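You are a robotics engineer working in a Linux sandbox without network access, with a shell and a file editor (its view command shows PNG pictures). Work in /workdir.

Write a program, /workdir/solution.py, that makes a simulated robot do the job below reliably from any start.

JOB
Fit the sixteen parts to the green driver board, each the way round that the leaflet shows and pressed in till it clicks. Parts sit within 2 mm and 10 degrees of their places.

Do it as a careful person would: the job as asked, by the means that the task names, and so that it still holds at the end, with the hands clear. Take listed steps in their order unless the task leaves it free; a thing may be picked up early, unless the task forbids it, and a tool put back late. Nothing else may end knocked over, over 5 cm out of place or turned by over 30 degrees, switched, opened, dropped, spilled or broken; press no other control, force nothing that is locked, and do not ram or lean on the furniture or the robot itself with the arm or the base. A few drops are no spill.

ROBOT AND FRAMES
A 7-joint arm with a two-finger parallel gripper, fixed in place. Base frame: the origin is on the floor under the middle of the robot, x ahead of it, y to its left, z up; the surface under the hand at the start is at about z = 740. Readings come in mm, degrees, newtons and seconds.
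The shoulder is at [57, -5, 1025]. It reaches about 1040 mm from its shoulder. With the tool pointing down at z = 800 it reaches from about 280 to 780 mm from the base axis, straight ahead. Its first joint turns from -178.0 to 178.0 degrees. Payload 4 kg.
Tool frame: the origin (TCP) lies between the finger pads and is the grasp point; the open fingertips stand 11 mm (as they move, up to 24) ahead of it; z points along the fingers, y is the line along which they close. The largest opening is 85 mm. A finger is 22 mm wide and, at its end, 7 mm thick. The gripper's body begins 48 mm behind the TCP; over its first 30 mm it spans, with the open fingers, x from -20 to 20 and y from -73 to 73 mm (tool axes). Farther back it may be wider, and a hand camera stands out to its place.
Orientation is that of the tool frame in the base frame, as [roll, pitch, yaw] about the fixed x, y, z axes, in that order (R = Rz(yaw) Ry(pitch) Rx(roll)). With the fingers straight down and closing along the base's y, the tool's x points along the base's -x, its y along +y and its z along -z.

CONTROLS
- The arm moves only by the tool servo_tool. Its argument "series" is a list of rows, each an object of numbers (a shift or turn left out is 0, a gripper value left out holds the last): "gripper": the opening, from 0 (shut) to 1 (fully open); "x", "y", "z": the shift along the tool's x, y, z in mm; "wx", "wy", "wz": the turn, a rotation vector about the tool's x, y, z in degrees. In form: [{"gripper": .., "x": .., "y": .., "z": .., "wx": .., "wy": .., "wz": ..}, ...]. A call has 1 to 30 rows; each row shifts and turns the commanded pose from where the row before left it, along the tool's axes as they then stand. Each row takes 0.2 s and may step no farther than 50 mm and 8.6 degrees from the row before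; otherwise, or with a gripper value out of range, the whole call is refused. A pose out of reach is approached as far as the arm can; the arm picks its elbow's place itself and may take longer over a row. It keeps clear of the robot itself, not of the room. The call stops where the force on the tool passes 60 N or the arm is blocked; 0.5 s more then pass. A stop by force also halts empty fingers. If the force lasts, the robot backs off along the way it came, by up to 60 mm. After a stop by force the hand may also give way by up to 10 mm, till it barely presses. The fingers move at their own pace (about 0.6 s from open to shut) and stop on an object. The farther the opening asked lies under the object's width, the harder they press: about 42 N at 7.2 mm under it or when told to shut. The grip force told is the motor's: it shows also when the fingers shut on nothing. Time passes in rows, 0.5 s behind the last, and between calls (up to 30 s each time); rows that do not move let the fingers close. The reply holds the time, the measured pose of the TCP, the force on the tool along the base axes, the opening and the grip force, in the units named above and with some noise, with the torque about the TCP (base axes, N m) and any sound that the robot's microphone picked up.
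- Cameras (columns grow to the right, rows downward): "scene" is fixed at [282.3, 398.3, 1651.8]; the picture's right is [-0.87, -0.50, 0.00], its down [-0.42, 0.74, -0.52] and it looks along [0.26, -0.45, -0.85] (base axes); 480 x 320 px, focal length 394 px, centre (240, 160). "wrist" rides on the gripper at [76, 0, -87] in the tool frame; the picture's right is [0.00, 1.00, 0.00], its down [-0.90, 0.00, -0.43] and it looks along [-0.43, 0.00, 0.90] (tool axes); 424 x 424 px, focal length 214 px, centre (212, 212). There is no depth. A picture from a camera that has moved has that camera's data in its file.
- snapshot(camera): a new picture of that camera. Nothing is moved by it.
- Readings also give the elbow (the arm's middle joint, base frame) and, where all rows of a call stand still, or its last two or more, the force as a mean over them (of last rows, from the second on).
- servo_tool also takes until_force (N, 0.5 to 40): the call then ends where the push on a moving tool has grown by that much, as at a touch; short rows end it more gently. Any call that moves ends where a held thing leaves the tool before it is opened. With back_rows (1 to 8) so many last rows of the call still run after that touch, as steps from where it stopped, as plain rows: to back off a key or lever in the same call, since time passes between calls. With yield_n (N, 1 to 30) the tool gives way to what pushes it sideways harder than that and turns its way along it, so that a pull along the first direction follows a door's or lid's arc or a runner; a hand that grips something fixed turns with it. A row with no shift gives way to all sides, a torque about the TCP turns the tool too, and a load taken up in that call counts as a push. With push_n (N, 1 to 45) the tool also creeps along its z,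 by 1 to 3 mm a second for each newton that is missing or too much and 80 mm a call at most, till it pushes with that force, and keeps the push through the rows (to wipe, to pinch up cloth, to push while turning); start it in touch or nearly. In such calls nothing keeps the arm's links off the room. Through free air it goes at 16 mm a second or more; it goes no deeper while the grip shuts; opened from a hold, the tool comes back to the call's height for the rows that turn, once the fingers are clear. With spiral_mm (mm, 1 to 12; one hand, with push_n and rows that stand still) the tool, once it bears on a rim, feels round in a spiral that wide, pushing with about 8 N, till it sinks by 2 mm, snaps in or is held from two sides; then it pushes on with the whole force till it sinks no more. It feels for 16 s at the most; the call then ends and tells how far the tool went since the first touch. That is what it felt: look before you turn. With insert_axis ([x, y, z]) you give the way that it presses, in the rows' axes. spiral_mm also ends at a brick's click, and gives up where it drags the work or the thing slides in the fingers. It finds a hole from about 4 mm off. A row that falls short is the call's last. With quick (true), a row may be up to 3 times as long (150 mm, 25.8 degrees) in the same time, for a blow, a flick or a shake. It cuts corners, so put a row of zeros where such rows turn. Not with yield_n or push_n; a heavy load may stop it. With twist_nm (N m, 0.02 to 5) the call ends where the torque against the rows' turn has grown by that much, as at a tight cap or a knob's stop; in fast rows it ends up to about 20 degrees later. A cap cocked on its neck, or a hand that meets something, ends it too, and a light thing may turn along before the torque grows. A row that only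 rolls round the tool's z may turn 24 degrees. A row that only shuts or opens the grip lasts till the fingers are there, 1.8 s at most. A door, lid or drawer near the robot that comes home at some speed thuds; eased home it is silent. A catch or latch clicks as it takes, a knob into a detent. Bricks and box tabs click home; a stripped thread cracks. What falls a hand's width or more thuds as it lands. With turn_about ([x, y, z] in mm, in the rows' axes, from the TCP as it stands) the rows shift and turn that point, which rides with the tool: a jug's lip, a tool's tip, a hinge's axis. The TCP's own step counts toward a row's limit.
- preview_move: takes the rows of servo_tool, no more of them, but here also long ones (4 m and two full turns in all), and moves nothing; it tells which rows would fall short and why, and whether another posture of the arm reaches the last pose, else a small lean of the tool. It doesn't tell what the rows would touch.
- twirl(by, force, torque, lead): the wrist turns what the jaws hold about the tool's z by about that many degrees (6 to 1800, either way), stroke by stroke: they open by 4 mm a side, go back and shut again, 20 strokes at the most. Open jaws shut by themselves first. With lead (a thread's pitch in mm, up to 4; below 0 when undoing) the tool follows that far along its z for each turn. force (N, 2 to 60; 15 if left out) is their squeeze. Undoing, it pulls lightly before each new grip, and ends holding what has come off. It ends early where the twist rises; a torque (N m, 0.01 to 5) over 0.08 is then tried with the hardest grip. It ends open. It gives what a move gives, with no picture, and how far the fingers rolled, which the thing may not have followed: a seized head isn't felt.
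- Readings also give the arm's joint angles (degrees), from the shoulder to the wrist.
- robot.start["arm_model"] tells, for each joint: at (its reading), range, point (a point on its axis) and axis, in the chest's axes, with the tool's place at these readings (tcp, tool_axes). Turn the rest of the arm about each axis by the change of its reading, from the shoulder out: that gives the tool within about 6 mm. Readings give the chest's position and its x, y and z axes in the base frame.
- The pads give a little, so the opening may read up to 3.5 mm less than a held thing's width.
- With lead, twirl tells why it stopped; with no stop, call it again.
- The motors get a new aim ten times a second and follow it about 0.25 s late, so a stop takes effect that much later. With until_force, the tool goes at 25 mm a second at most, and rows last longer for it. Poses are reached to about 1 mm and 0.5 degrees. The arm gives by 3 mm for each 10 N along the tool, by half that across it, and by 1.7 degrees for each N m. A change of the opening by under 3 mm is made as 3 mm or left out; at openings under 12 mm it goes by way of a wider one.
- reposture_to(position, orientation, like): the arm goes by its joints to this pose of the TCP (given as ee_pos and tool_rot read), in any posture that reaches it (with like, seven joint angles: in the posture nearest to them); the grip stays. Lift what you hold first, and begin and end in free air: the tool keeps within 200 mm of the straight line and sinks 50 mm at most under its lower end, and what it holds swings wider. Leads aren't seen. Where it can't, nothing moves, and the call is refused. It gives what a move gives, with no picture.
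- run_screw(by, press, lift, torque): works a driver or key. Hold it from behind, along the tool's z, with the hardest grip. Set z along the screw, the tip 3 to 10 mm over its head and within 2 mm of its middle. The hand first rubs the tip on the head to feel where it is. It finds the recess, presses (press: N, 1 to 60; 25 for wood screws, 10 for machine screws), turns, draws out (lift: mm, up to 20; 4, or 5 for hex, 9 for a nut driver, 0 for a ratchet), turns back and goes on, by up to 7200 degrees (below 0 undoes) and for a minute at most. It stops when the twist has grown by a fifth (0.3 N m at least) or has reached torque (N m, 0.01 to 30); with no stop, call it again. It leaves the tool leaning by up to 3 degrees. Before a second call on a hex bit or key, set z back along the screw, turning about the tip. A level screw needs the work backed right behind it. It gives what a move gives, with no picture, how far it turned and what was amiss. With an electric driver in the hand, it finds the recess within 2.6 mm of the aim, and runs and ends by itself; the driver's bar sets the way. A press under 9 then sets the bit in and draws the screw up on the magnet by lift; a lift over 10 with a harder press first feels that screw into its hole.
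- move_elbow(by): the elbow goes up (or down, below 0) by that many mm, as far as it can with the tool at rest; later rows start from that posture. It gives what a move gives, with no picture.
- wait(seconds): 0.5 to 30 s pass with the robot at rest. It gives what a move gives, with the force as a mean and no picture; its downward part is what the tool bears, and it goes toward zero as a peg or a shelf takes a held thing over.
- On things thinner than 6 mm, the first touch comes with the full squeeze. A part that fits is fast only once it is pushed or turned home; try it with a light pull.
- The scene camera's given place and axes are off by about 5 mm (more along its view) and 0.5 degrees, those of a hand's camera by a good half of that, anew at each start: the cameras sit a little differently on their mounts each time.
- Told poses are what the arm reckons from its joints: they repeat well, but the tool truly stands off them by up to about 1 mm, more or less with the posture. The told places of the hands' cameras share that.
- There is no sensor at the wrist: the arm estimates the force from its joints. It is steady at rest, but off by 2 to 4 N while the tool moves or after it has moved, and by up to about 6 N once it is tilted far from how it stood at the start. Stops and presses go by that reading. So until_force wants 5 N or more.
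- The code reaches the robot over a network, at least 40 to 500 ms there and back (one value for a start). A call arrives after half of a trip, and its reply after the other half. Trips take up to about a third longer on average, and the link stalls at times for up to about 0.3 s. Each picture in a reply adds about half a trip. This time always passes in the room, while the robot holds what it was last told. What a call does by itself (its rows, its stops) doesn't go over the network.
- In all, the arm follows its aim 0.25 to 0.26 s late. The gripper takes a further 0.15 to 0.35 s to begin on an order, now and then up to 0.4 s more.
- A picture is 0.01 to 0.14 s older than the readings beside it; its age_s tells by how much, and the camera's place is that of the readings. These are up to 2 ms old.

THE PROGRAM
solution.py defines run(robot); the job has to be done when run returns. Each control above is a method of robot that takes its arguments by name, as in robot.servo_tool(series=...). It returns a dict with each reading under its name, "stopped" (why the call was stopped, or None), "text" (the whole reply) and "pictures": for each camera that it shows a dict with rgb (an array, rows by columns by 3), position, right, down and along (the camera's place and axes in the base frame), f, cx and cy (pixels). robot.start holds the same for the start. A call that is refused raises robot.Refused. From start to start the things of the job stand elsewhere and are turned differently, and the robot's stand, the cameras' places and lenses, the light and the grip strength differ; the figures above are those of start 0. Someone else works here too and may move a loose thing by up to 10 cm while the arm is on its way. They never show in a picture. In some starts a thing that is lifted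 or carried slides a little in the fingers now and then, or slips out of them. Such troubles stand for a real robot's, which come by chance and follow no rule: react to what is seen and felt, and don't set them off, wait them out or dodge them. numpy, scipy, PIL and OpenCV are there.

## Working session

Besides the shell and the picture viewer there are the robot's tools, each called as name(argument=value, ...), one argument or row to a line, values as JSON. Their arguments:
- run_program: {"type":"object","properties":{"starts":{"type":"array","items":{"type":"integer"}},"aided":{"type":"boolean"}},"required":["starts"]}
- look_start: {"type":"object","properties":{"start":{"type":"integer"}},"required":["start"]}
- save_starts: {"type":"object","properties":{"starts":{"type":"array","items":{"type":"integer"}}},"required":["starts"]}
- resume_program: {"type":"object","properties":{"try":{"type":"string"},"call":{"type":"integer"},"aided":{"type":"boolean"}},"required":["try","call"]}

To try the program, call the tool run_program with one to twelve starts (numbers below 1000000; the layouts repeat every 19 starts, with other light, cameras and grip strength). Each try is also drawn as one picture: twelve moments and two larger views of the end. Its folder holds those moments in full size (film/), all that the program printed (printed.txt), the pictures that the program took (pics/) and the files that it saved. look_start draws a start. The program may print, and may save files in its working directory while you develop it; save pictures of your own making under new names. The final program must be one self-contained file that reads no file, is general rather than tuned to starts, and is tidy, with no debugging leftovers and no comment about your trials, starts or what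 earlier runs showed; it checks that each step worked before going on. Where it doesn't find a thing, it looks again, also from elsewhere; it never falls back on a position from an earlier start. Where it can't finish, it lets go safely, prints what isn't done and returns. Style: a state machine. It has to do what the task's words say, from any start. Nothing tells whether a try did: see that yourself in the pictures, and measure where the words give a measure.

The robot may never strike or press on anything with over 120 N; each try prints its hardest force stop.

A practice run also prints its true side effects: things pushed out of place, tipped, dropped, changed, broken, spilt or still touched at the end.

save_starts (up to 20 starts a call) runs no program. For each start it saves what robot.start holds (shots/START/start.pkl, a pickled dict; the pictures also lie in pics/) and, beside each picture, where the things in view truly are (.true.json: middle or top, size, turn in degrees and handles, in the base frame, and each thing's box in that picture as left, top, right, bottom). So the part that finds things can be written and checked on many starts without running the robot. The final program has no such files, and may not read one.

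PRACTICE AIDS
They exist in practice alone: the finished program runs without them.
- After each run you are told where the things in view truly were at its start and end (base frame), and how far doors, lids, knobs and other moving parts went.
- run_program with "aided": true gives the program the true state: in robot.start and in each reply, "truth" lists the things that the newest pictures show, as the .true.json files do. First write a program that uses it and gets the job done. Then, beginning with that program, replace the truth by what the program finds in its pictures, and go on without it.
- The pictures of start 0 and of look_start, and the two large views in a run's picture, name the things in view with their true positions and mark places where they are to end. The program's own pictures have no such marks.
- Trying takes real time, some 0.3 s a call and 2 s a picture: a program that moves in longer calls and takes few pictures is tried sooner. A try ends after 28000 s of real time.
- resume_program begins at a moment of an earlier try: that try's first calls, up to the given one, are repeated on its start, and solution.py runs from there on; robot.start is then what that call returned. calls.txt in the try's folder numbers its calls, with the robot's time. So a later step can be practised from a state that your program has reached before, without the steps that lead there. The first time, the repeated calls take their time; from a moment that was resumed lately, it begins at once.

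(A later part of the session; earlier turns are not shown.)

```bash
cd /workdir; cat src/j_job.py
```

```text
# --------------------------------------------------------------------------- the job

SURVEY = [(550, 0, (-330, -60, 210, 480)), (650, 15, (360, 100, -160, -380)), (770, 25, (-260, -30, 200, 430))]
SURVEY_SHIFTS = [(0, 0, 1000), (-45, 70, 965), (-70, -60, 980), (-130, 20, 955)]
PROBES = [0, 1.3, -1.3, 0]
HOVER = 4.5
PICKS_PER_ROUND, ROUNDS = 12, 2


class Job:
    """A state machine: each state is a method that does one step, checks it and gives the next state."""

    def __init__(self, robot):
        self.arm = Arm(robot)
        self.board = self.ground = self.socket = self.part = self.hold = self.last_place = None
        self.loose, self.fitted, self.mirages = [], {}, []
        self.tries, self.surveys, self.round = collections.Counter(), 0, 1

    # ---- what is known

    def bodies(self, without=None):
        """The shapes and poses of the sockets and of all parts but one."""
        return ([(s.shape, self.board @ s.mouth) for s in SOCKETS] + [(SHAPES[s.kind], self.board @ pose) for s, pose in self.fitted.items()]
                + [(p.shape, p.pose) for p in self.loose if p is not without])

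    def obstacles(self, without=None):
        if self.ground is None:
            return Obstacles(Relief(np.full(Relief.SIZE, BOARD_TOP + 30, "f4")))
        return Obstacles(self.ground.relief.with_bodies([(BOARD_SHAPE, self.board)] + self.bodies(without)))

    def bedding(self):
        """The relief that loose parts rest on."""
        return self.ground.relief.with_bodies([(BOARD_SHAPE, self.board)] + self.bodies()[:len(SOCKETS) + len(self.fitted)])

    def evidences(self, views, without=None):
        bodies = self.bodies(without)
        return [Evidence(view, self.ground, self.board, bodies) for view in views]

    def missing(self):
        return collections.Counter(s.kind for s in SOCKETS if s not in self.fitted) - collections.Counter(p.kind for p in self.loose)

    def replace(self, old, new=None):
        self.loose = [p for p in self.loose if p is not old] + ([new] if new else [])
        if old is self.part:
            self.part = new

    def spot_missing(self, views):
        """Adds the parts that these views show and that are not known yet."""
        def is_new(part):
            return not any(map(part.overlaps, self.loose)) and not any(
                kind == part.kind and np.linalg.norm(place - part.middle) < 12 for kind, place in self.mirages)

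        while self.missing() and (found := spot_parts(self.evidences(views), self.missing(), self.ground, self.bedding(), is_new)):
            self.loose += found

    def study(self, part, views):
        """Sightings, the best first, of a loose part from the views that show its place."""
        evidences, bedding = showing(self.evidences(views, part), part.middle, 6), self.bedding()
        if not evidences:
            return []
        axes, middles, _ = search(part.kind, evidences, part.middle, bedding)
        axes, middles = np.vstack([axes, part.pose.R[None]]), np.vstack([middles, part.middle])
        return locate(part.kind, evidences, axes, middles, bedding, self.bodies(part))

    def track_board(self, views, others=(), rough=False):
        """Follows the board in new views. Tells whether it is there."""
        others = [(p.shape, p.pose) for p in self.loose] + list(others)
        for softs in ((1.5, 1, 0.7, 0.7), (None, None, 2.2, 1.5, 1, 0.7, 0.7))[rough:]:
            board, _, misfit = fit_board(views, self.board, softs, self.fitted, others)
            if misfit < BOARD_MISFIT:
                self.board = board
                return True
        return False

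    def track_held(self, view):
        """Follows the part in the fingers. Tells whether it is there."""
        if self.arm.gap < 2.5:
            return False
        part, moved = in_hand(self.socket.kind, self.evidences([view])[0], self.gripped, self.bodies())
        self.hold = view.tool.inv() @ part.pose
        if moved:
            self.gripped = self.hold
        return True

    def offset(self, pose):
        """A part's pose in the frame of the socket's mouth."""
        return (self.board @ Pose(self.twin, self.socket.mouth.t)).inv() @ pose

    # ---- looking

    def look_at(self, place, earlier=(), distance=110):
        """A view of a place from a new side, as a list; empty if the camera cannot get there."""
        obstacles = self.obstacles()
        pose = viewpoint(place, obstacles, self.arm.aim, earlier, distance)
        return [self.arm.look()] if pose and self.arm.travel(pose, obstacles, gap=OPEN) else []

    def look_around(self, places, distance):
        views = []
        for place in places:
            views += self.look_at(place, views, distance)
        return views

    def look_over_board(self, count):
        return self.look_around([self.board @ (x, 0, 0) for x in np.linspace(-50, 50, count)], 160)

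    def look_over_table(self):
        views, obstacles = [], self.obstacles()
        shift = np.array(SURVEY_SHIFTS[self.surveys % len(SURVEY_SHIFTS)])
        self.surveys += 1
        for x, lean, ys in SURVEY:
            for y in ys:
                axes = pointing_down(0, leaning(lean, 0))
                if self.arm.travel(Pose(axes, shift + (x, min(y, 480 - shift[1]), 0) - axes @ CAMERA_IN_TOOL.t), obstacles, gap=OPEN):
                    views.append(self.arm.look())
        return views

    # ---- states: finding things

    def survey(self):
        """Finds the tray, the leaflet, the board and the parts, and calibrates the camera's mount on the board."""
        views = self.look_over_table()
        board, tray = spot_board(views), find_tray(views)
        leaflet = tray and (find_leaflet(views, tray) or tray @ Pose(turn(LEAFLET_LEAN * Y), (TRAY_SHAPE.hi[0] + 20, 0, 0)))
        if board and tray:
            self.board, self.ground = board, Ground(views, tray, leaflet)
            if near := self.look_over_board(5):
                board = fit_board(near, board, (None,), self.fitted)[0]
                self.board, self.arm.mount, misfit = fit_board(near + views, board, (None, None, 2.2, 1.5, 1, 0.7, 0.7), self.fitted, calibrate=True)
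                if misfit < BOARD_MISFIT:
                    self.ground, self.loose = Ground(views, find_tray(views) or tray, leaflet), []
                    self.spot_missing(views + near)
                    return self.choose
        self.tries["survey"] += 1
        return self.survey if self.tries["survey"] < 5 else self.leave

    def choose(self):
        """Takes up the next empty socket in the leaflet's order, and a part for it."""
        waiting = [s for s in SOCKETS if s not in self.fitted and self.tries[s] < PICKS_PER_ROUND * self.round]
        if not waiting:
            return self.review
        if waiting[0] is not self.socket:
            self.socket, self.searches = waiting[0], 0
        parts = [p for p in self.loose if p.kind == self.socket.kind]
        if not parts:
            return self.seek
        on_board = {p: (np.abs((self.board.inv() @ p.middle)[:2]) < BOARD_SHAPE.hi[:2]).all() for p in parts}
        self.part = min(parts, key=lambda p: (not on_board[p], np.linalg.norm(p.middle - self.arm.aim.t) + 300 * self.doubt() * RANDOM.random()))
        return self.inspect

    def doubt(self):
        """How much chance is let into the plans, so that what has failed is not done again the same way."""
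        return min(1.5 * self.tries["failures", self.socket], 6)

    def failed(self, state):
        self.tries["failures", self.socket] += 1
        return state

    def seek(self):
        """Looks for a part that is not where it was: first around its last place, then all over the table."""
        self.searches += 1
        if self.last_place is not None:
            places = [self.last_place + turn(bearing * Z) @ X * 45 for bearing in (0, 120, 240)]
            views, self.last_place = self.look_around(places, 190), None
        elif self.searches < 8:
            views = self.look_over_table() + self.look_over_board(2)
            if not self.track_board(views, rough=True):
                return self.survey
            self.loose = [p for p in self.loose if (near := showing(self.evidences(views, p), p.middle, 3))
                          and Sighting(p.kind, p.pose, None, 0.17, near, None).support > 0]
        else:
            self.tries[self.socket] = PICKS_PER_ROUND * self.round
            return self.choose
        self.spot_missing(views)
        return self.choose

    def inspect(self):
        """Looks at the part from several sides until it is sure how it lies, and at its neighbours with it."""
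        if self.tries[self.socket] >= PICKS_PER_ROUND * self.round:
            return self.choose
        views = []
        for count in range(1, 7):
            views += self.look_at(self.part.middle, views)
            if count == 1:
                continue
            sightings = self.study(self.part, views)
            if not sightings or not sightings[0].is_real():
                self.mirages.append((self.part.kind, self.part.middle))
                self.last_place = self.part.middle
                self.replace(self.part)
                self.spot_missing(views)
                self.tries[self.socket] += 0.5
                return self.choose
            self.replace(self.part, sightings[0])
            if count == 2:
                self.spot_missing(views)
                for other in [p for p in self.loose if p is not self.part and np.linalg.norm(p.middle - self.part.middle) < 65]:
                    if (seen := self.study(other, views)) and not seen[0].overlaps(self.part):
                        self.replace(other, seen[0] if seen[0].is_real() else None)
            elif lead(sightings) > 0.1 - 0.015 * (count - 3) and self.part.misfit < 0.45:
                break
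        self.mirages = [m for m in self.mirages if m[0] != self.part.kind]
        return self.pick

    # ---- states: handling a part

    def pick(self):
        """Chooses a grasp, checks the part's place from just above it, and takes it."""
        self.tries[self.socket] += 1
        arm, part, obstacles = self.arm, self.part, self.obstacles(self.part)
        sunk = np.clip(self.bedding().clearance(part.pose @ part.shape.tips), -2, 2)
        part.pose = part.pose.shifted(-sunk * Z)
        self.plan = Plan(self.socket, self.board, obstacles)
        choice, rough = self.plan.first_grasp(part.pose, obstacles, self.doubt()), False
        if choice is None or self.tries["failures", self.socket] % 4 == 3:
            choice, rough = rough_grasp(part, obstacles, self.doubt()), True
            if choice is None or self.tries["failures", self.socket] % 4 == 2:
                return self.drag
            self.failed(None)
        _, grasp, self.width, slack = choice
        tool = part.pose @ grasp
        fingers = tool @ hand_points(self.width, slack)[0]
        gap, self.away = obstacles.fine.clearance(fingers), unit(Z - tool.R[2, 1] * tool.R[:, 1])
        height = max((part.pose @ part.shape.tips)[:, 2].max() - fingers[:, 2].min() + 6, 14)
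        if not arm.travel(tool.shifted(height * self.away), self.obstacles(), gap=self.width + 2 * slack):
            return self.failed(self.inspect)

        view, expected = arm.look(), part.pose.shifted(sunk * Z)
        prior = (expected, information(Pose(t=part.middle), expected.t, (0.5, 0.5, 0.35), (0.8, 0.8, 1)))
        seen = Sighting(part.kind, *refine(part.kind, [view], expected, self.bodies(part), prior=prior, wary=True), self.evidences([view], part), None)
        if seen.support < 0.15 * part.support or np.linalg.norm(seen.middle - part.middle) > 4:
            return self.failed(self.inspect)

        tool = seen.pose @ grasp
        arm.reach(tool.shifted(height * self.away), rest=0)
        reached = arm.reach(tool.shifted(3 * self.away), rest=0)
        if reached and not arm.reach(tool.shifted(-(gap + 2 if gap < 1 else 0) * self.away), 0.7):
            arm.shift(max(gap, 0.3) * self.away)
        if reached:
            tool = arm.measured()
            arm.open(0)
        gripped = reached and arm.gap > 2.5
        if not gripped:
            arm.open(self.width + 2 * slack)
        arm.shift(8 * self.away, 4, rest=0)
        arm.shift(24 * Z, rest=2)
        if not gripped:
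            return self.failed(self.inspect)
        self.replace(part)
        self.last_place = part.middle
        hold = tool.inv() @ seen.pose
        hold = Pose(swing(hold.R @ grasp.R[:, 1], Y) @ hold.R, hold @ part.shape.middle) @ Pose(t=-part.shape.middle)
        self.hold = self.gripped = hold.shifted(-(hold @ grasp.t)[1] * Y)
        return self.put_aside if rough or not -3.2 < arm.gap - self.width < 2.2 else self.weigh

    def drag(self):
        """Slides a part that cannot be gripped to a better place, with the shut fingertips on its top."""
        arm, part, obstacles = self.arm, self.part, self.obstacles(self.part)
        points = part.pose @ lattice(part.shape.solids, 1.5)
        points = points[np.linalg.norm((points - part.pose @ weight_middle(part.kind))[:, :2], axis=1) < 4]
        tool = poking(points[points[:, 2].argmax()], obstacles, arm.aim.R)
        shift = dragging(part, self.ground, obstacles, self.doubt())
        if tool and shift is not None and arm.travel(tool.shifted(12 * Z), self.obstacles(), gap=0):
            arm.follow([tool.shifted(-6 * Z)], 1.5, until_force=TOUCH)
            arm.shift(shift, 3, push_n=5, insert_axis=(arm.aim.R.T @ -Z).tolist())
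            arm.withdraw(35 * Z)
            part.pose, part.middle = part.pose.shifted(shift / 2), part.middle + shift / 2
        return self.failed(self.inspect)

    def weigh(self):
        """Sees how the part sits in the fingers, and decides whether it can go in like that."""
        if not self.track_held(self.arm.look()):
            return self.lost
        obstacles = self.obstacles()
        cost, self.twin = self.plan.entry(self.hold, self.width, obstacles)
        if cost >= REGRASP:
            spots = free_spots(self.ground, obstacles, self.arm.aim.t)
            other, self.place = self.plan.staging(self.hold, self.width, spots, obstacles, self.doubt())
            if other < cost:
                return self.stage
        self.misses = 0
        return self.carry if np.isfinite(cost) else self.failed(self.put_aside)

    def load(self):
        return self.hold @ lattice(SHAPES[self.socket.kind].solids, 5)

    def stage(self):
        """Sets the part down on another side, or turned, for a better grasp."""
        arm = self.arm
        if not arm.travel((self.place @ self.hold.inv()).shifted(14 * Z), self.obstacles(), self.load()):
            return self.failed(self.put_aside)
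        view = arm.look()
        if not self.track_held(view):
            return self.lost
        return self.set_down(self.place @ self.hold.inv(), view)

    def put_aside(self):
        """Sets the part down as it hangs, on free ground."""
        arm, obstacles = self.arm, self.obstacles()
        if arm.gap > 2.5:
            tool = setting_down(arm.aim, self.load(), free_spots(self.ground, obstacles, arm.aim.t), self.width, obstacles)
            if arm.travel(tool.shifted(16 * Z), obstacles, self.load()):
                return self.set_down(tool, arm.look())
            self.tries["stuck"] += 1
            if arm.gap > 2.5:
                return self.put_aside if self.tries["stuck"] < 12 else self.leave
        return self.lost

    def set_down(self, tool, view):
        arm, kind = self.arm, self.socket.kind
        if arm.reach(tool.shifted(4 * Z), rest=0):
            arm.reach(tool.shifted(-4 * Z), 0.7)
        if arm.gap < 2.5:
            return self.lost
        pose = arm.measured() @ self.hold
        arm.open(max(self.width, arm.gap) + 2 * WIDE)
        arm.withdraw(35 * unit(Z - tool.R[2, 1] * tool.R[:, 1]))
        self.part = Sighting(kind, pose, None, 0.17, self.evidences([view]), None)
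        self.loose.append(self.part)
        self.hold = None
        return self.inspect

    def lost(self):
        """The part has left the fingers: it is looked for below them."""
        self.hold, self.last_place, self.searches = None, np.array([*(self.arm.aim @ (0, 0, 20))[:2], FOAM]), 0
        self.mirages = []
        self.arm.shift(max(BOARD_TOP + 85 - self.arm.aim.t[2], 0) * Z)
        return self.seek

    # ---- states: fitting a part

    def over_socket(self, height, probe=0):
        """The tool pose that holds the part this high over its socket, moved by a probe along it."""
        tool = self.board @ Pose(self.twin, self.socket.mouth.t + height * Z) @ self.hold.inv()
        return tool.shifted(probe * self.board.R[:, self.socket.shape.hi[:2].argmax()])

    def observe(self):
        """A view in which the held part and the board are followed, and the state to go to if one of them is gone."""
        view = self.arm.look()
        if not self.track_held(view):
            return view, self.lost
        if not self.track_board([view], [(SHAPES[self.socket.kind], view.tool @ self.hold)]):
            return view, self.failed(self.resurvey)
        return view, None

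    def resurvey(self):
        if self.hold:
            self.put_aside()
        return self.survey

    def carry(self):
        """Brings the part over its socket."""
        if not self.arm.travel(self.over_socket(30), self.obstacles(), self.load()):
            return self.failed(self.put_aside) if self.arm.gap > 2.5 else self.lost
        return self.observe()[1] or self.align

    def align(self):
        """Steers the pins over the socket's mouth by what the camera sees of both."""
        probe = PROBES[self.misses % len(PROBES)]
        for _ in range(4):
            cost, twin = self.plan.entry(self.hold, self.width, self.obstacles())
            if not np.isfinite(cost) or not np.allclose(twin, self.twin):
                self.arm.shift(25 * Z)
                return self.failed(self.put_aside)
            self.arm.reach(self.over_socket(HOVER, probe), 5, rest=2)
            view, trouble = self.observe()
            if trouble:
                self.arm.shift(25 * Z)
                return trouble
            goal = self.over_socket(HOVER, probe)
            if np.linalg.norm(goal.t - view.tool.t) < 2 and goal.angle_to(view.tool) < 2:
                break
        self.arm.trim(goal, self.hold.t)
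        return self.insert

    def insert(self):
        """Presses lightly, then a little harder, and feels whether the pins sink into the socket."""
        arm, down = self.arm, -self.board.R[:, 2]
        arm.shift((HOVER - 1.5) * down, 1.5, rest=0)
        clicked = arm.push(down, 5, 8)
        start = arm.aim.t
        clicked = clicked or arm.push(down, 15, 8)
        if not clicked and (arm.aim.t - start) @ down < 1.2:
            arm.push(down, 5, 6)
            clicked = arm.push(down, 20, 10, spiral_mm=2.5)
        self.tries["clicked", self.socket] = clicked
        return self.seat

    def seat(self):
        """Pushes the gripped part home."""
        arm, down = self.arm, -self.board.R[:, 2]
        self.tries["clicked", self.socket] = self.tries["clicked", self.socket] or any(arm.push(down, force) for force in (24, 31))
        arm.push(down, 2, 8)
        if self.tries["clicked", self.socket]:
            return self.release
        board = self.board
        view, trouble = self.observe()
        if trouble == self.lost:
            return trouble
        if not trouble and self.offset(view.tool @ self.hold).t[2] < -2.4:
            return self.release
        self.misses += 1
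        self.board = board
        arm.withdraw(14 * Z)
        if self.misses >= len(PROBES):
            return self.failed(self.put_aside)
        return self.observe()[1] or self.align

    def release(self):
        arm = self.arm
        arm.open(arm.gap + 3.5)
        arm.withdraw(self.board.R[:, 2] * (SHAPES[self.socket.kind].hi[2] + 12))
        self.hold, self.presses = None, 0
        return self.verify

    def verify(self):
        """Looks whether the part is home, still stands proud in its socket or has fallen over."""
        arm, socket, kind = self.arm, self.socket, self.socket.kind
        arm.open(45)
        views, clicked = [arm.look()], self.tries["clicked", socket]
        for _ in range(3):
            poses = [self.board @ Pose(self.twin, socket.mouth.t - depth * Z) for depth in (6, BARRIER)]
            self.track_board(views, [(SHAPES[kind], poses[not clicked])])
            evidences, options = self.evidences(views), []
            for depth in (6, BARRIER):
                pose = self.board @ Pose(self.twin, socket.mouth.t - depth * Z)
                prior = (pose, information(pose, pose.t, (0.5, 0.5, 3), (6, 6, 2)))
                options.append(Sighting(kind, *refine(kind, views, pose, self.bodies(), prior=prior), evidences, None))
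            part = max(options, key=lambda s: s.rating)
            offset = self.offset(part.pose)
            inside = part.support > 0 and part.misfit < 0.6 and np.linalg.norm(offset.t[:2]) < 1.6 and offset.t[2] < -1.2 and offset.angle_to(Pose()) < 11
            if inside and offset.t[2] < -4.3 and (clicked or self.presses >= 2):
                self.fitted[socket] = Pose(self.twin, socket.home.t)
                return self.choose
            if inside and self.presses < 3 and (not clicked or len(views) > 2):
                self.part = part
                return self.press
            views += self.look_at(part.middle, views)
        self.part, self.tries["clicked", socket] = part, 0
        self.loose.append(part)
        return self.failed(self.inspect)

    def press(self):
        """Presses the part home with the shut fingertips."""
        arm, kind, down = self.arm, self.socket.kind, -self.board.R[:, 2]
        top = self.board @ (self.socket.mouth.t + self.twin @ MODULE_TOPS.get(kind, (0, 0, SHAPES[kind].hi[2])) - 6 * Z)
        tool = poking(top, self.obstacles(), arm.aim.R)
        self.presses += 1
        self.loose.append(self.part)
        ready = tool and arm.travel(tool.shifted(-16 * down), self.obstacles(), gap=0, margin=6)
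        self.loose.pop()
        if ready:
            arm.follow([tool.shifted(-5 * down)], 3, until_force=TOUCH)
            if any(arm.push(down, force) for force in (22, 28 + 4 * self.presses)):
                self.tries["clicked", self.socket] = 1
            arm.withdraw(-40 * down)
        return self.verify

    # ---- states: ending

    def review(self):
        """Looks the board over, and goes back to sockets that are still empty."""
        self.round += 1
        return self.choose if len(self.fitted) < len(SOCKETS) and self.round <= ROUNDS else self.leave

    def leave(self):
        """Lets go, takes the hand clear and tells what is not done."""
        arm = self.arm
        if self.hold and arm.gap > 2.5:
            arm.shift(-90 * Z, 4, until_force=TOUCH)
            arm.open(arm.gap + 2 * WIDE)
        arm.shift(max(BOARD_TOP + 130 - arm.aim.t[2], 0) * Z)
        arm.open(OPEN)
        left = [s.kind for s in SOCKETS if s not in self.fitted]
        print("Not fitted: " + ", ".join(left) + "." if left else "All sixteen parts are fitted.")


def run(robot):
    state = Job(robot).survey
    while state:
        state = state()
```

```bash
cd /workdir; cat dev/trace.py; cat dev/x_scan.py; wc -l runs/026_start*/x.txt; cut -c1-200 runs/026_start8/x.txt | head -150
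```

```text
# ======== development trace
import pickle, time, traceback, sys
LOG=open('x.txt','w');np.set_printoptions(precision=1,suppress=True,linewidth=200)
def say(*a): print(*a,file=LOG,flush=True)
class Spy:
    def __init__(s,r): s.r,s.start,s.Refused,s.n,s.pics=r,r.start,r.Refused,globals().get('CALL0',0),0
    def __getattr__(s,name):
        def f(**k):
            s.n+=1;o=getattr(s.r,name)(**k)
            if name=='snapshot':
                s.pics+=1;s.truth=o.get('truth')
                if o.get('heard'): say('    #%d snap heard'%s.n,o['heard'])
                return o
            if name=='preview_move': s.text=o['text'];return o
            st=(o['stopped'] or '').replace('; the commanded pose is now the measured one','').replace('the force on the tool changed by as much as was asked','TOUCH').split('; the comm')[0]
            if st or o.get('heard') or name=='reposture_to' or 'push_n' in k: say('    #%d'%s.n,name[:5],{a:b for a,b in k.items() if a in('push_n','spiral_mm')} or '',np.array(o['ee_pos']),'F',np.array(o['force']),'gap',o['finger_gap'],st,o.get('heard') or '')
            s.last=o;return o
        return f
EV=[]
def P(p): return (p.R,p.t)
def wrap(owner,name,after):
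    f=owner[name] if isinstance(owner,dict) else getattr(owner,name)
    def g(*a,**k):
        r=f(*a,**k);after(r,*a,**k);return r
    owner.__setitem__(name,g) if isinstance(owner,dict) else setattr(owner,name,g)
G=globals()
def tl(R): return '%+d'%(angle_between(R[:,2],-Z)*np.sign(R[2,0]+1e-6))
def _look(v,arm): v.n=arm.robot.n;v.force=arm.reply['force'];EV.append(('view',v.n,arm.gap,P(arm.mount),arm.robot.truth))
wrap(Arm,'look',_look)
def _study(r,job,part,views):
    if r: b=r[0];say('   study',part.kind,len(views),b.middle,'tilt%d'%angle_between(b.pose.R[:,2],Z),'sup%d mis%.2f lead%.2f so%.2f'%(b.support,b.misfit,lead(r),b.stands_out()));EV.append(('study',[v.n for v in views],b.kind,P(b.pose)))
wrap(Job,'study',_study)
def _inhand(r,kind,ev,hold,others):
    h=ev.view.tool.inv()@r[0].pose;m=SHAPES[kind].middle
    say('   #%d hand'%ev.view.n,h@m-hold@m,turn_of(h.R@hold.R.T),'sup%d mis%.2f'%(r[0].support,r[0].misfit),'gap',ev.view.gap,'MOVED' if r[1] else '');EV.append(('hand',ev.view.n,kind,P(r[0].pose),P(hold)))
wrap(G,'in_hand',_inhand)
def _fb(r,views,board,softs,*a,**k):
    if views: EV.append(('board',[v.n for v in views],P(r[0]),P(board),r[2]))
    d=r[0].t-board.t;w=turn_of(r[0].R@board.R.T)
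    if len(views)>1 or r[2]>.33 or np.linalg.norm(d)>1.2 or np.linalg.norm(w)>1: say('   board',len(views),d,w,'mis%.2f'%r[2])
wrap(G,'fit_board',_fb)
def _obs(r,job):
    if not r[1]: o=job.offset(r[0].tool@job.hold);say('      offset',np.round(o.t,2).tolist(),turn_of(o.R),'F',np.array(job.arm.reply['force']));EV.append(('offset',r[0].n,job.socket.kind,P(o),job.misses,P(job.board@Pose(job.twin,job.socket.mouth.t)),P(r[0].tool)))
wrap(Job,'observe',_obs)
wrap(Plan,'first_grasp',lambda r,pl,pose,*a:say('   grasp',r and ('%.1f w%.1f s%.1f tilt%s'%(r[0],r[2],r[3],tl((pose@r[1]).R)))))
wrap(G,'rough_grasp',lambda r,part,*a:say('   rough',r and ('%.1f w%.1f tilt%s'%(r[0],r[2],tl((part.pose@r[1]).R)))))
wrap(Plan,'staging',lambda r,pl,hold,*a:say('   staging %.1f'%r[0],r[1] and (r[1].t,'down',-r[1].R[2],tl((r[1]@hold.inv()).R))))
wrap(G,'spot_parts',lambda r,*a:r and say('   spotted',[(p.kind[:6],p.middle.round().astype(int).tolist()) for p in r]))
wrap(Arm,'can_follow',lambda r,arm,poses:r or say('   cannot',arm.aim.t,tl(arm.aim.R),np.array(arm.reply['joint angles']),'->',poses[-1].t,tl(poses[-1].R),arm.robot.text[17:90]))
_S=Sighting.__init__
def _sight(s,*a):
    _S(s,*a);who=sys._getframe(1).f_code.co_name
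    if who in('pick','verify'):
        j=sys._getframe(1).f_locals['self'];EV.append((who,[v.n for v in s.views],s.kind,P(s.pose)))
        say('   #%d seen'%s.views[-1].n,*((s.middle-j.part.middle,) if who=='pick' else (j.offset(s.pose).t,turn_of(j.offset(s.pose).R))),'sup%d mis%.2f'%(s.support,s.misfit))
Sighting.__init__=_sight
def light(p): return p and (p.kind,P(p.pose),p.support,p.misfit)
def run(robot):
    spy=Spy(robot);job=Job(spy);state=job.survey;t0=time.time();STATES={}
    if G.get('PROFILE'): import cProfile;prof=cProfile.Profile(time.process_time);prof.enable()
    if 'RESTORE' in G: state=RESTORE(job)
    try:
        while state:
            if state.__name__=='choose':
                STATES[spy.n]=dict(board=P(job.board),mount=P(job.arm.mount),aim=P(job.arm.aim),loose=[light(p) for p in job.loose],fitted={SOCKETS.index(s):P(p) for s,p in job.fitted.items()},
                    tray=P(job.ground.tray),leaflet=P(job.ground.leaflet));STATES['ground']=(job.ground.open,job.ground.relief.heights.astype('i2'))
            say('#%d t%d %s'%(spy.n,job.arm.reply['t'],state.__name__.upper()),(job.socket.kind,SOCKETS.index(job.socket)) if state.__name__ in('inspect','seek') else '')
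            state=state()
            if 'HOOK' in G: state=HOOK(job,state)
            if time.time()-t0>G.get('BUDGET',3000) and state and state.__name__ in('choose','inspect','seek','survey'): say('OUT OF TIME');state=job.leave
            pickle.dump((EV,STATES),open('ev.pkl','wb'))
    except Exception: say(traceback.format_exc());print(traceback.format_exc()[-600:])
    if G.get('PROFILE'): prof.disable();prof.dump_stats('prof.out')
    import resource;print('MB',resource.getrusage(0).ru_maxrss//1024,end=' ')
    print('fitted',len(job.fitted),'calls',spy.n,'pics',spy.pics,'real %d cpu %d sim %d'%(time.time()-t0,time.process_time(),job.arm.reply['t']),'fails',{SOCKETS.index(k[1]):v for k,v in job.tries.items() if isinstance(k,tuple) and k[0]=='failures' and v})
def scan(job):
    arm=job.arm;hold=job.hold;so=job.socket;B=job.board;kind=so.kind;down=-B.R[:,2];res=[]
    def o(): return ((B@so.mouth).inv()@(arm.measured()@hold)).t
    for dx,dy in ((1.3,0),(-1.3,0),(0,1.3),(0,-1.3),(0,3.4)):
        g=B@Pose(job.twin,so.mouth.t+(dx,dy,4.5))@hold.inv();arm.reach(g,3,rest=2);arm.trim(g,hold.t);h=o()
        arm.shift(3*down,1.5,rest=0);c=arm.push(down,5,8);a=o();c=c or arm.push(down,9,6);b=o();v=arm.look();t=min(arm.robot.truth,key=lambda x:np.linalg.norm(np.array(x['centre'])-v.tool@hold@SHAPES[kind].middle))
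        say('   scan',h[:2],'5N',a,'9N',b,t['foot_top_z'],t['tilt'],'CLICK' if c else '');EV.append(('scan',v.n,kind,h,a,b,P(hold),P(B)))
        if c: job.tries['clicked',so]=1;return job.seat
        arm.push(down,1,6);arm.withdraw(6*Z)
    return job.observe()[1] or job.align
def HOOK(job,state):
    n=state and state.__name__
    if n=='weigh': EV.append(('prior',job.arm.robot.n,job.socket.kind,P(job.gripped)))
    if n=='insert' and job.tries['scanned',job.socket.kind]<1+(job.socket.kind in('driver','plug','relay')) and not job.tries['scanned',job.socket]:
        job.tries['scanned',job.socket.kind]+=1;job.tries['scanned',job.socket]=1
        f=lambda:scan(job);f.__name__='scan';return f
    return state
  336 runs/026_start11/x.txt
  388 runs/026_start3/x.txt
  368 runs/026_start8/x.txt
  352 runs/026_start9/x.txt
 1444 total
#0 t0 SURVEY 
   board 5 [ 2.8  1.2 -0. ] [1.8 0.1 0.9] mis1.00
   board 17 [-0.7 -1.2 -1. ] [-2.  -0.7 -0.2] mis0.16
   spotted [('power ', [768, -61, 758]), ('relay', [757, -162, 771]), ('contro', [757, 51, 756]), ('relay', [629, -355, 745]), ('chip', [640, 63, 754]), ('plug', [577, 362, 761]), ('plug', [572, 301, 
#55 t82 CHOOSE 
#55 t82 INSPECT ('controller', 0)
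   study controller 2 [757.7  51.3 756.5] tilt0 sup1243 mis0.29 lead1.00 so1.00
   study controller 3 [757.6  51.3 756.6] tilt0 sup505 mis0.32 lead1.00 so0.84
#68 t123 PICK 
   grasp 1.9 w18.0 s5.0 tilt+0
   #72 seen [-0.3  0.2  0.1] sup1041 mis0.67
#78 t137 WEIGH 
   #79 hand [-0.1  0.  -1.4] [ 0.5  0.3 -0.7] sup927 mis0.64 gap 18.9 
#79 t137 CARRY 
   #82 hand [-0.   0.  -1.1] [ 0.5  0.3 -0.6] sup250 mis0.41 gap 18.9 
      offset [-0.72, -0.61, 30.52] [ 0.   0.3 -0.1] F [1.5 1.4 0.8]
#82 t141 ALIGN 
   #84 hand [-0.1  0.  -1.7] [ 0.5  0.2 -0.6] sup458 mis0.40 gap 18.9 
      offset [-0.72, -0.04, 5.64] [ 0.1  0.4 -0.3] F [ 0.5 -0.1  1.4]
#86 t148 SCAN 
    #89 servo {'push_n': 5} [ 677.8 -104.6  801.2] F [-0.4 -1.6  4.6] gap 18.5  
    #90 servo {'push_n': 9} [ 678.  -104.6  800.7] F [-2.  -1.3  8.7] gap 18.5  
   scan [ 1.3 -0.1] 5N [0.8 0.7 1.8] 9N [0.6 0.7 1.3] [771.0, 785.0] 0 
    #92 servo {'push_n': 1} [ 678.  -104.6  800.8] F [ 1.  -2.1  1.4] gap 18.5  
    #98 servo {'push_n': 5} [ 679.6 -104.5  801.1] F [ 1.3 -1.7  4.5] gap 18.5  
    #99 servo {'push_n': 9} [ 679.6 -104.5  800.8] F [-1.4 -1.4  9. ] gap 18.5  
   scan [-1.1 -0. ] 5N [-1.3  0.5  1.7] 9N [-1.4  0.6  1.4] [771.0, 786.0] 1 
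    #101 servo {'push_n': 1} [ 679.4 -104.4  801.3] F [ 1.9 -2.6  0.7] gap 18.5  
    #110 servo {'push_n': 5} [ 678.7 -104.5  801.3] F [-0.5  2.7  5.7] gap 18.5  
    #111 servo {'push_n': 9} [ 678.9 -104.5  800.8] F [-1.8  2.9  8.8] gap 18.5  
   scan [-0.   1.5] 5N [-0.3  0.6  1.9] 9N [-0.5  0.6  1.4] [771.0, 785.0] 0 
    #114 servo {'push_n': 1} [ 678.6 -104.6  801.4] F [0.4 3.3 1.3] gap 18.5  
    #123 servo {'push_n': 5} [ 678.6 -104.3  801.3] F [-0.9 -2.8  5. ] gap 18.5  
    #124 servo {'push_n': 9} [ 678.6 -104.3  800.5] F [-2.4 -2.5  9.1] gap 18.5  
   scan [ 0.  -1.2] 5N [-0.   0.5  1.9] 9N [-0.   0.5  1.1] [771.0, 785.0] 0 
    #127 servo {'push_n': 1} [ 678.6 -104.3  800.6] F [ 0.6 -3.1  1. ] gap 18.5  
    #137 servo {'push_n': 5} [ 679.  -107.7  802.2] F [-1.5 -0.6  5.1] gap 18.5  
    #138 servo {'push_n': 9} [ 679.2 -107.8  802.2] F [-2.8  0.8  9. ] gap 18.5  
   scan [0.1 3.4] 5N [-0.3  3.5  2.8] 9N [-0.5  3.7  2.8] [773.0, 787.0] 0 
    #140 servo {'push_n': 1} [ 678.8 -107.8  803.5] F [-0.4 -0.3 -0.9] gap 18.5  
   #143 hand [-0.1  0.  -1.2] [ 0.4  0.3 -0.4] sup398 mis0.41 gap 18.5 
      offset [0.32, 3.19, 9.23] [-0.3 -0.6 -0.3] F [-0.3 -0.3 -0.8]
#143 t231 ALIGN 
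   #145 hand [-0.1  0.  -1.8] [ 0.6  0.3 -0.7] sup345 mis0.37 gap 18.5 
      offset [-0.56, 0.12, 5.33] [-0.2 -0.2  0.1] F [-0.8 -0.2  1.6]
#149 t240 INSERT 
    #151 servo {'push_n': 5} [ 679.5 -104.1  801.2] F [-1.3 -0.7  5. ] gap 18.5  
    #152 servo {'push_n': 15} [ 679.7 -104.2  799. ] F [-1.9  1.3 14. ] gap 18.5  
#152 t246 SEAT 
    #153 servo {'push_n': 24} [ 679.6 -104.7  797.2] F [-5.8  2.2 23.1] gap 18.5  
    #154 servo {'push_n': 31} [ 679.7 -104.8  797. ] F [-9.9  2.9 31.8] gap 18.5  snap
    #155 servo {'push_n': 2} [ 679.8 -104.6  797.3] F [ 3.3 -0.5  2.2] gap 18.5  
#155 t255 RELEASE 
#158 t260 VERIFY 
   #160 seen [ 0.6 -0.2 -5.3] [-0.9  0.8 -0.1] sup1007 mis0.63
   #160 seen [ 0.4 -0.1 -5. ] [-0.2  0.8 -0.3] sup1008 mis0.63
   board 2 [ 0.2  0.  -0.1] [-0.1 -0.4 -0.2] mis0.14
   #163 seen [-0.5 -0.2 -4.1] [-0.2  0.1 -0.2] sup1108 mis0.53
   #163 seen [-0.5 -0.2 -4.1] [-0.   0.  -0.3] sup1110 mis0.53
   board 3 [0.2 0.1 0.2] [-0.1  0.1  0. ] mis0.14
   #167 seen [-0.3  0.3 -4.3] [ 1.5 -0.1 -0.1] sup609 mis0.47
   #167 seen [-0.3  0.2 -4.2] [ 1.5 -0.8 -0.3] sup605 mis0.45
#167 t275 PRESS 
    #172 servo {'push_n': 22} [ 679.8 -104.2  800.5] F [-8.   1.8 22.3] gap 0.0  
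    #173 servo {'push_n': 32} [ 680.  -104.3  800.3] F [-11.4   2.6  31.4] gap 0.0  
#176 t302 VERIFY 
   #179 seen [-0.1  0.  -5.2] [-0.6  0.2  0. ] sup1028 mis0.18
   #179 seen [ 0.   0.  -5.1] [-0.6  0.1  0.1] sup1029 mis0.18
#179 t304 CHOOSE 
#179 t304 INSPECT ('chip', 1)
   study chip 2 [640.4  62.7 754.9] tilt0 sup896 mis0.28 lead0.16 so0.93
   study chip 3 [640.5  62.7 754.9] tilt0 sup877 mis0.28 lead0.15 so0.93
#190 t332 PICK 
   grasp 2.7 w16.4 s5.0 tilt+0
   #193 seen [-0.3 -0.1  0.1] sup1008 mis0.20
#199 t350 WEIGH 
   #200 hand [-0.1 -0.  -0.6] [ 0.1  0.  -0.2] sup818 mis0.18 gap 16.6 
#200 t350 CARRY 
   #204 hand [-0.  -0.  -0.6] [ 0.1  0.1 -0.2] sup-80 mis0.15 gap 16.6 
      offset [-0.79, -0.45, 30.35] [0.4 0.3 0.1] F [-0.4  2.6 -0.2]
#204 t363 ALIGN 
   #206 hand [-0.1 -0.  -1.1] [-0.3 -0.   0.4] sup60 mis0.17 gap 16.6 
      offset [-0.4, -0.34, 4.52] [ 0.1 -0.1 -0.5] F [-0.2 -0.7  0.6]
#206 t366 SCAN 
    #210 servo {'push_n': 5} [ 622.9 -104.7  799.9] F [ 0.5 -0.2  4.8] gap 16.6  
    #211 servo {'push_n': 9} [ 623.2 -104.7  799.1] F [ 0.7 -1.4  8.3] gap 16.6  
   scan [1.2 0. ] 5N [0.8 0.2 0.7] 9N [ 0.4  0.2 -0.1] [770.0, 782.0] 1 
    #213 servo {'push_n': 1} [ 622.5 -104.6  800.7] F [0. 1. 2.] gap 16.6  
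    #220 servo {'push_n': 5} [ 624.4 -105.3  799.6] F [-0.5 -0.3  4.9] gap 16.6  
    #221 servo {'push_n': 9} [ 624.4 -105.3  799.5] F [-2.   0.1  8.1] gap 16.6  
   scan [-1.4 -0.1] 5N [-1.3  0.4  0.4] 9N [-1.4  0.4  0.3] [771.0, 782.0] 0 
    #223 servo {'push_n': 1} [ 624.2 -105.1  801.4] F [-0.3 -0.2 -0.7] gap 16.6  
    #229 servo {'push_n': 5} [ 623.6 -104.7  800.6] F [-1.1  2.7  4.8] gap 16.6  
    #230 servo {'push_n': 9} [ 623.9 -104.4  798.9] F [-2.1  3.   9.6] gap 16.6  
   scan [0.1 1.2] 5N [-0.4  0.3  1.4] 9N [-0.8  0.  -0.3] [770.0, 781.0] 1 
    #232 servo {'push_n': 1} [ 623.5 -104.8  801. ] F [0.6 4.1 1.8] gap 16.6  
    #241 servo {'push_n': 5} [ 624.2 -104.4  799.8] F [-0.6 -3.1  4.6] gap 16.6  
    #242 servo {'push_n': 9} [ 624.2 -104.4  799.3] F [-2.1 -2.7  9.3] gap 16.6  
   scan [ 0.  -1.5] 5N [-0.8  0.2  0.6] 9N [-0.8  0.2  0.1] [771.0, 782.0] 2 
    #245 servo {'push_n': 1} [ 623.5 -104.2  801.2] F [-0.1 -2.7  0.9] gap 16.6  
    #255 servo {'push_n': 5} [ 623.8 -107.6  800.2] F [-0.7  0.2  5. ] gap 16.6  
    #256 servo {'push_n': 9} [ 623.8 -107.6  800.2] F [-2.1  0.9  9.1] gap 16.6  
   scan [-0.3  3.1] 5N [-0.7  3.1  0.9] 9N [-0.8  3.   0.9] [772.0, 783.0] 1 
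    #259 servo {'push_n': 1} [ 622.9 -107.8  800.3] F [1.  0.2 0.7] gap 16.6  
   #262 hand [-0.1 -0.  -1.3] [-0.2 -0.   0.2] sup32 mis0.15 gap 16.6 
      offset [-0.54, 3.15, 7.5] [-0.3  0.4  0.1] F [-0.9 -0.5  0.2]
#262 t447 ALIGN 
   #265 hand [-0.1 -0.  -1.3] [-0.3 -0.   0.4] sup72 mis0.18 gap 16.6 
      offset [-0.42, -0.22, 4.26] [-0.1 -0.1 -0.1] F [ 1.4 -0.9  0.7]
#267 t453 INSERT 
    #269 servo {'push_n': 5} [ 623.5 -104.8  799.2] F [ 0.3 -1.7  3.9] gap 16.6  
    #270 servo {'push_n': 15} [ 623.8 -104.8  797.9] F [-4.9 -1.1 15.7] gap 16.6  
#270 t459 SEAT 
    #271 servo {'push_n': 24} [ 624.2 -104.7  796.4] F [-7.8 -1.4 22.8] gap 16.6  
    #272 servo {'push_n': 31} [ 624.3 -104.6  796.2] F [-10.9  -0.8  30.8] gap 16.6  
    #273 servo {'push_n': 2} [ 624.5 -104.8  796.7] F [ 0.6 -2.5  2.2] gap 16.6  
   #274 hand [-0.1 -0.  -0.7] [ 0.   0.1 -0.1] sup-30 mis0.15 gap 16.6 
      offset [-0.58, -0.18, -2.86] [-1.  -0.4  0.3] F [ 0.6 -2.5  2.2]
#274 t468 RELEASE 
#277 t473 VERIFY 
   #279 seen [ 0.2 -0.4 -3.6] [-3.5 -1.4  1.2] sup70 mis0.33
   #279 seen [ 0.2 -0.4 -3.5] [-3.6 -1.4  1.2] sup67 mis0.33
#279 t474 PRESS 
    #282 servo {'push_n': 22} [ 624.8 -104.3  799.6] F [-6.2  0.3 21. ] gap 0.0  snap
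#284 t485 VERIFY 
   #286 seen [-0.2 -0.2 -6.5] [-1.6  0.2  0.3] sup36 mis0.26
   #286 seen [-0.3 -0.1 -6.2] [-1.4  0.2  0.4] sup36 mis0.27
#286 t487 CHOOSE 
#286 t487 INSPECT ('capacitor', 2)
   study capacitor 2 [ 480.  -267.4  748.3] tilt90 sup622 mis0.32 lead0.07 so0.95
   study capacitor 3 [ 479.8 -267.3  748.4] tilt90 sup557 mis0.27 lead0.09 so0.88
   cannot [ 511.3 -241.7  825.3] -42 [ -57.1   46.6  -44.7  132.2  -41.4  -45.9 -162. ] -> [ 546.4 -300.4  805.6] +0  row 11, 12, 13, 14, 15, 16, 17, 18, 19, 20 (row 11: joint 5, 7 at its en
   cannot [ 511.3 -241.7  825.3] -42 [ -57.1   46.6  -44.7  132.2  -41.4  -45.9 -162. ] -> [ 546.4 -300.4  805.6] +0  row 11, 12, 13, 14, 15, 16, 17, 18, 19, 20 (row 11: joint 5, 7 at its en
   cannot [ 511.3 -241.7  825.3] -42 [ -57.1   46.6  -44.7  132.2  -41.4  -45.9 -162. ] -> [ 546.4 -300.4  805.6] +0  row 7, 8, 9, 10, 11, 12, 13, 14, 15, 16, 17, 18, 19, 20 (row 7: joint 6,
   cannot [ 511.3 -241.7  825.3] -42 [ -57.1   46.6  -44.7  132.2  -41.4  -45.9 -162. ] -> [ 546.4 -300.4  805.6] +0  row 12, 13, 14, 15, 16, 17, 18, 19, 20 (row 12: joint 5, 7 at its end (1
    #303 repos  [ 536.3 -294.1  893.8] F [ 0.1 -0.3 -1. ] gap 85.1  
   study capacitor 4 [ 480.  -267.4  748.3] tilt90 sup610 mis0.24 lead0.19 so0.91
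#307 t518 PICK 
   grasp 7.4 w15.6 s5.0 tilt+45
   #310 seen [ 0.1  0.3 -0. ] sup617 mis0.69
#316 t535 WEIGH 
   #317 hand [-3.7 -0.3  7.4] [18.9 22.  13. ] sup353 mis0.53 gap 15.5 MOVED
   staging 12.0 (array([ 420.1, -318.3,  747.7]), 'down', array([ 0.3, -1. , -0. ]), '+23')
#317 t535 STAGE 
   #321 hand [ 0.  -0.3 -0.4] [-6.1 -0.2 -3.4] sup393 mis0.34 gap 15.5 
#326 t553 INSPECT ('capacitor', 2)
   study capacitor 2 [ 422.5 -334.4  747.8] tilt91 sup785 mis0.30 lead0.06 so0.98
   study capacitor 3 [ 422.  -334.4  748.3] tilt90 sup737 mis0.33 lead0.06 so0.97
   study capacitor 4 [ 421.9 -334.4  748. ] tilt90 sup703 mis0.30 lead0.04 so0.97
   study capacitor 5 [ 421.9 -334.4  748. ] tilt90 sup670 mis0.28 lead0.05 so0.97
```

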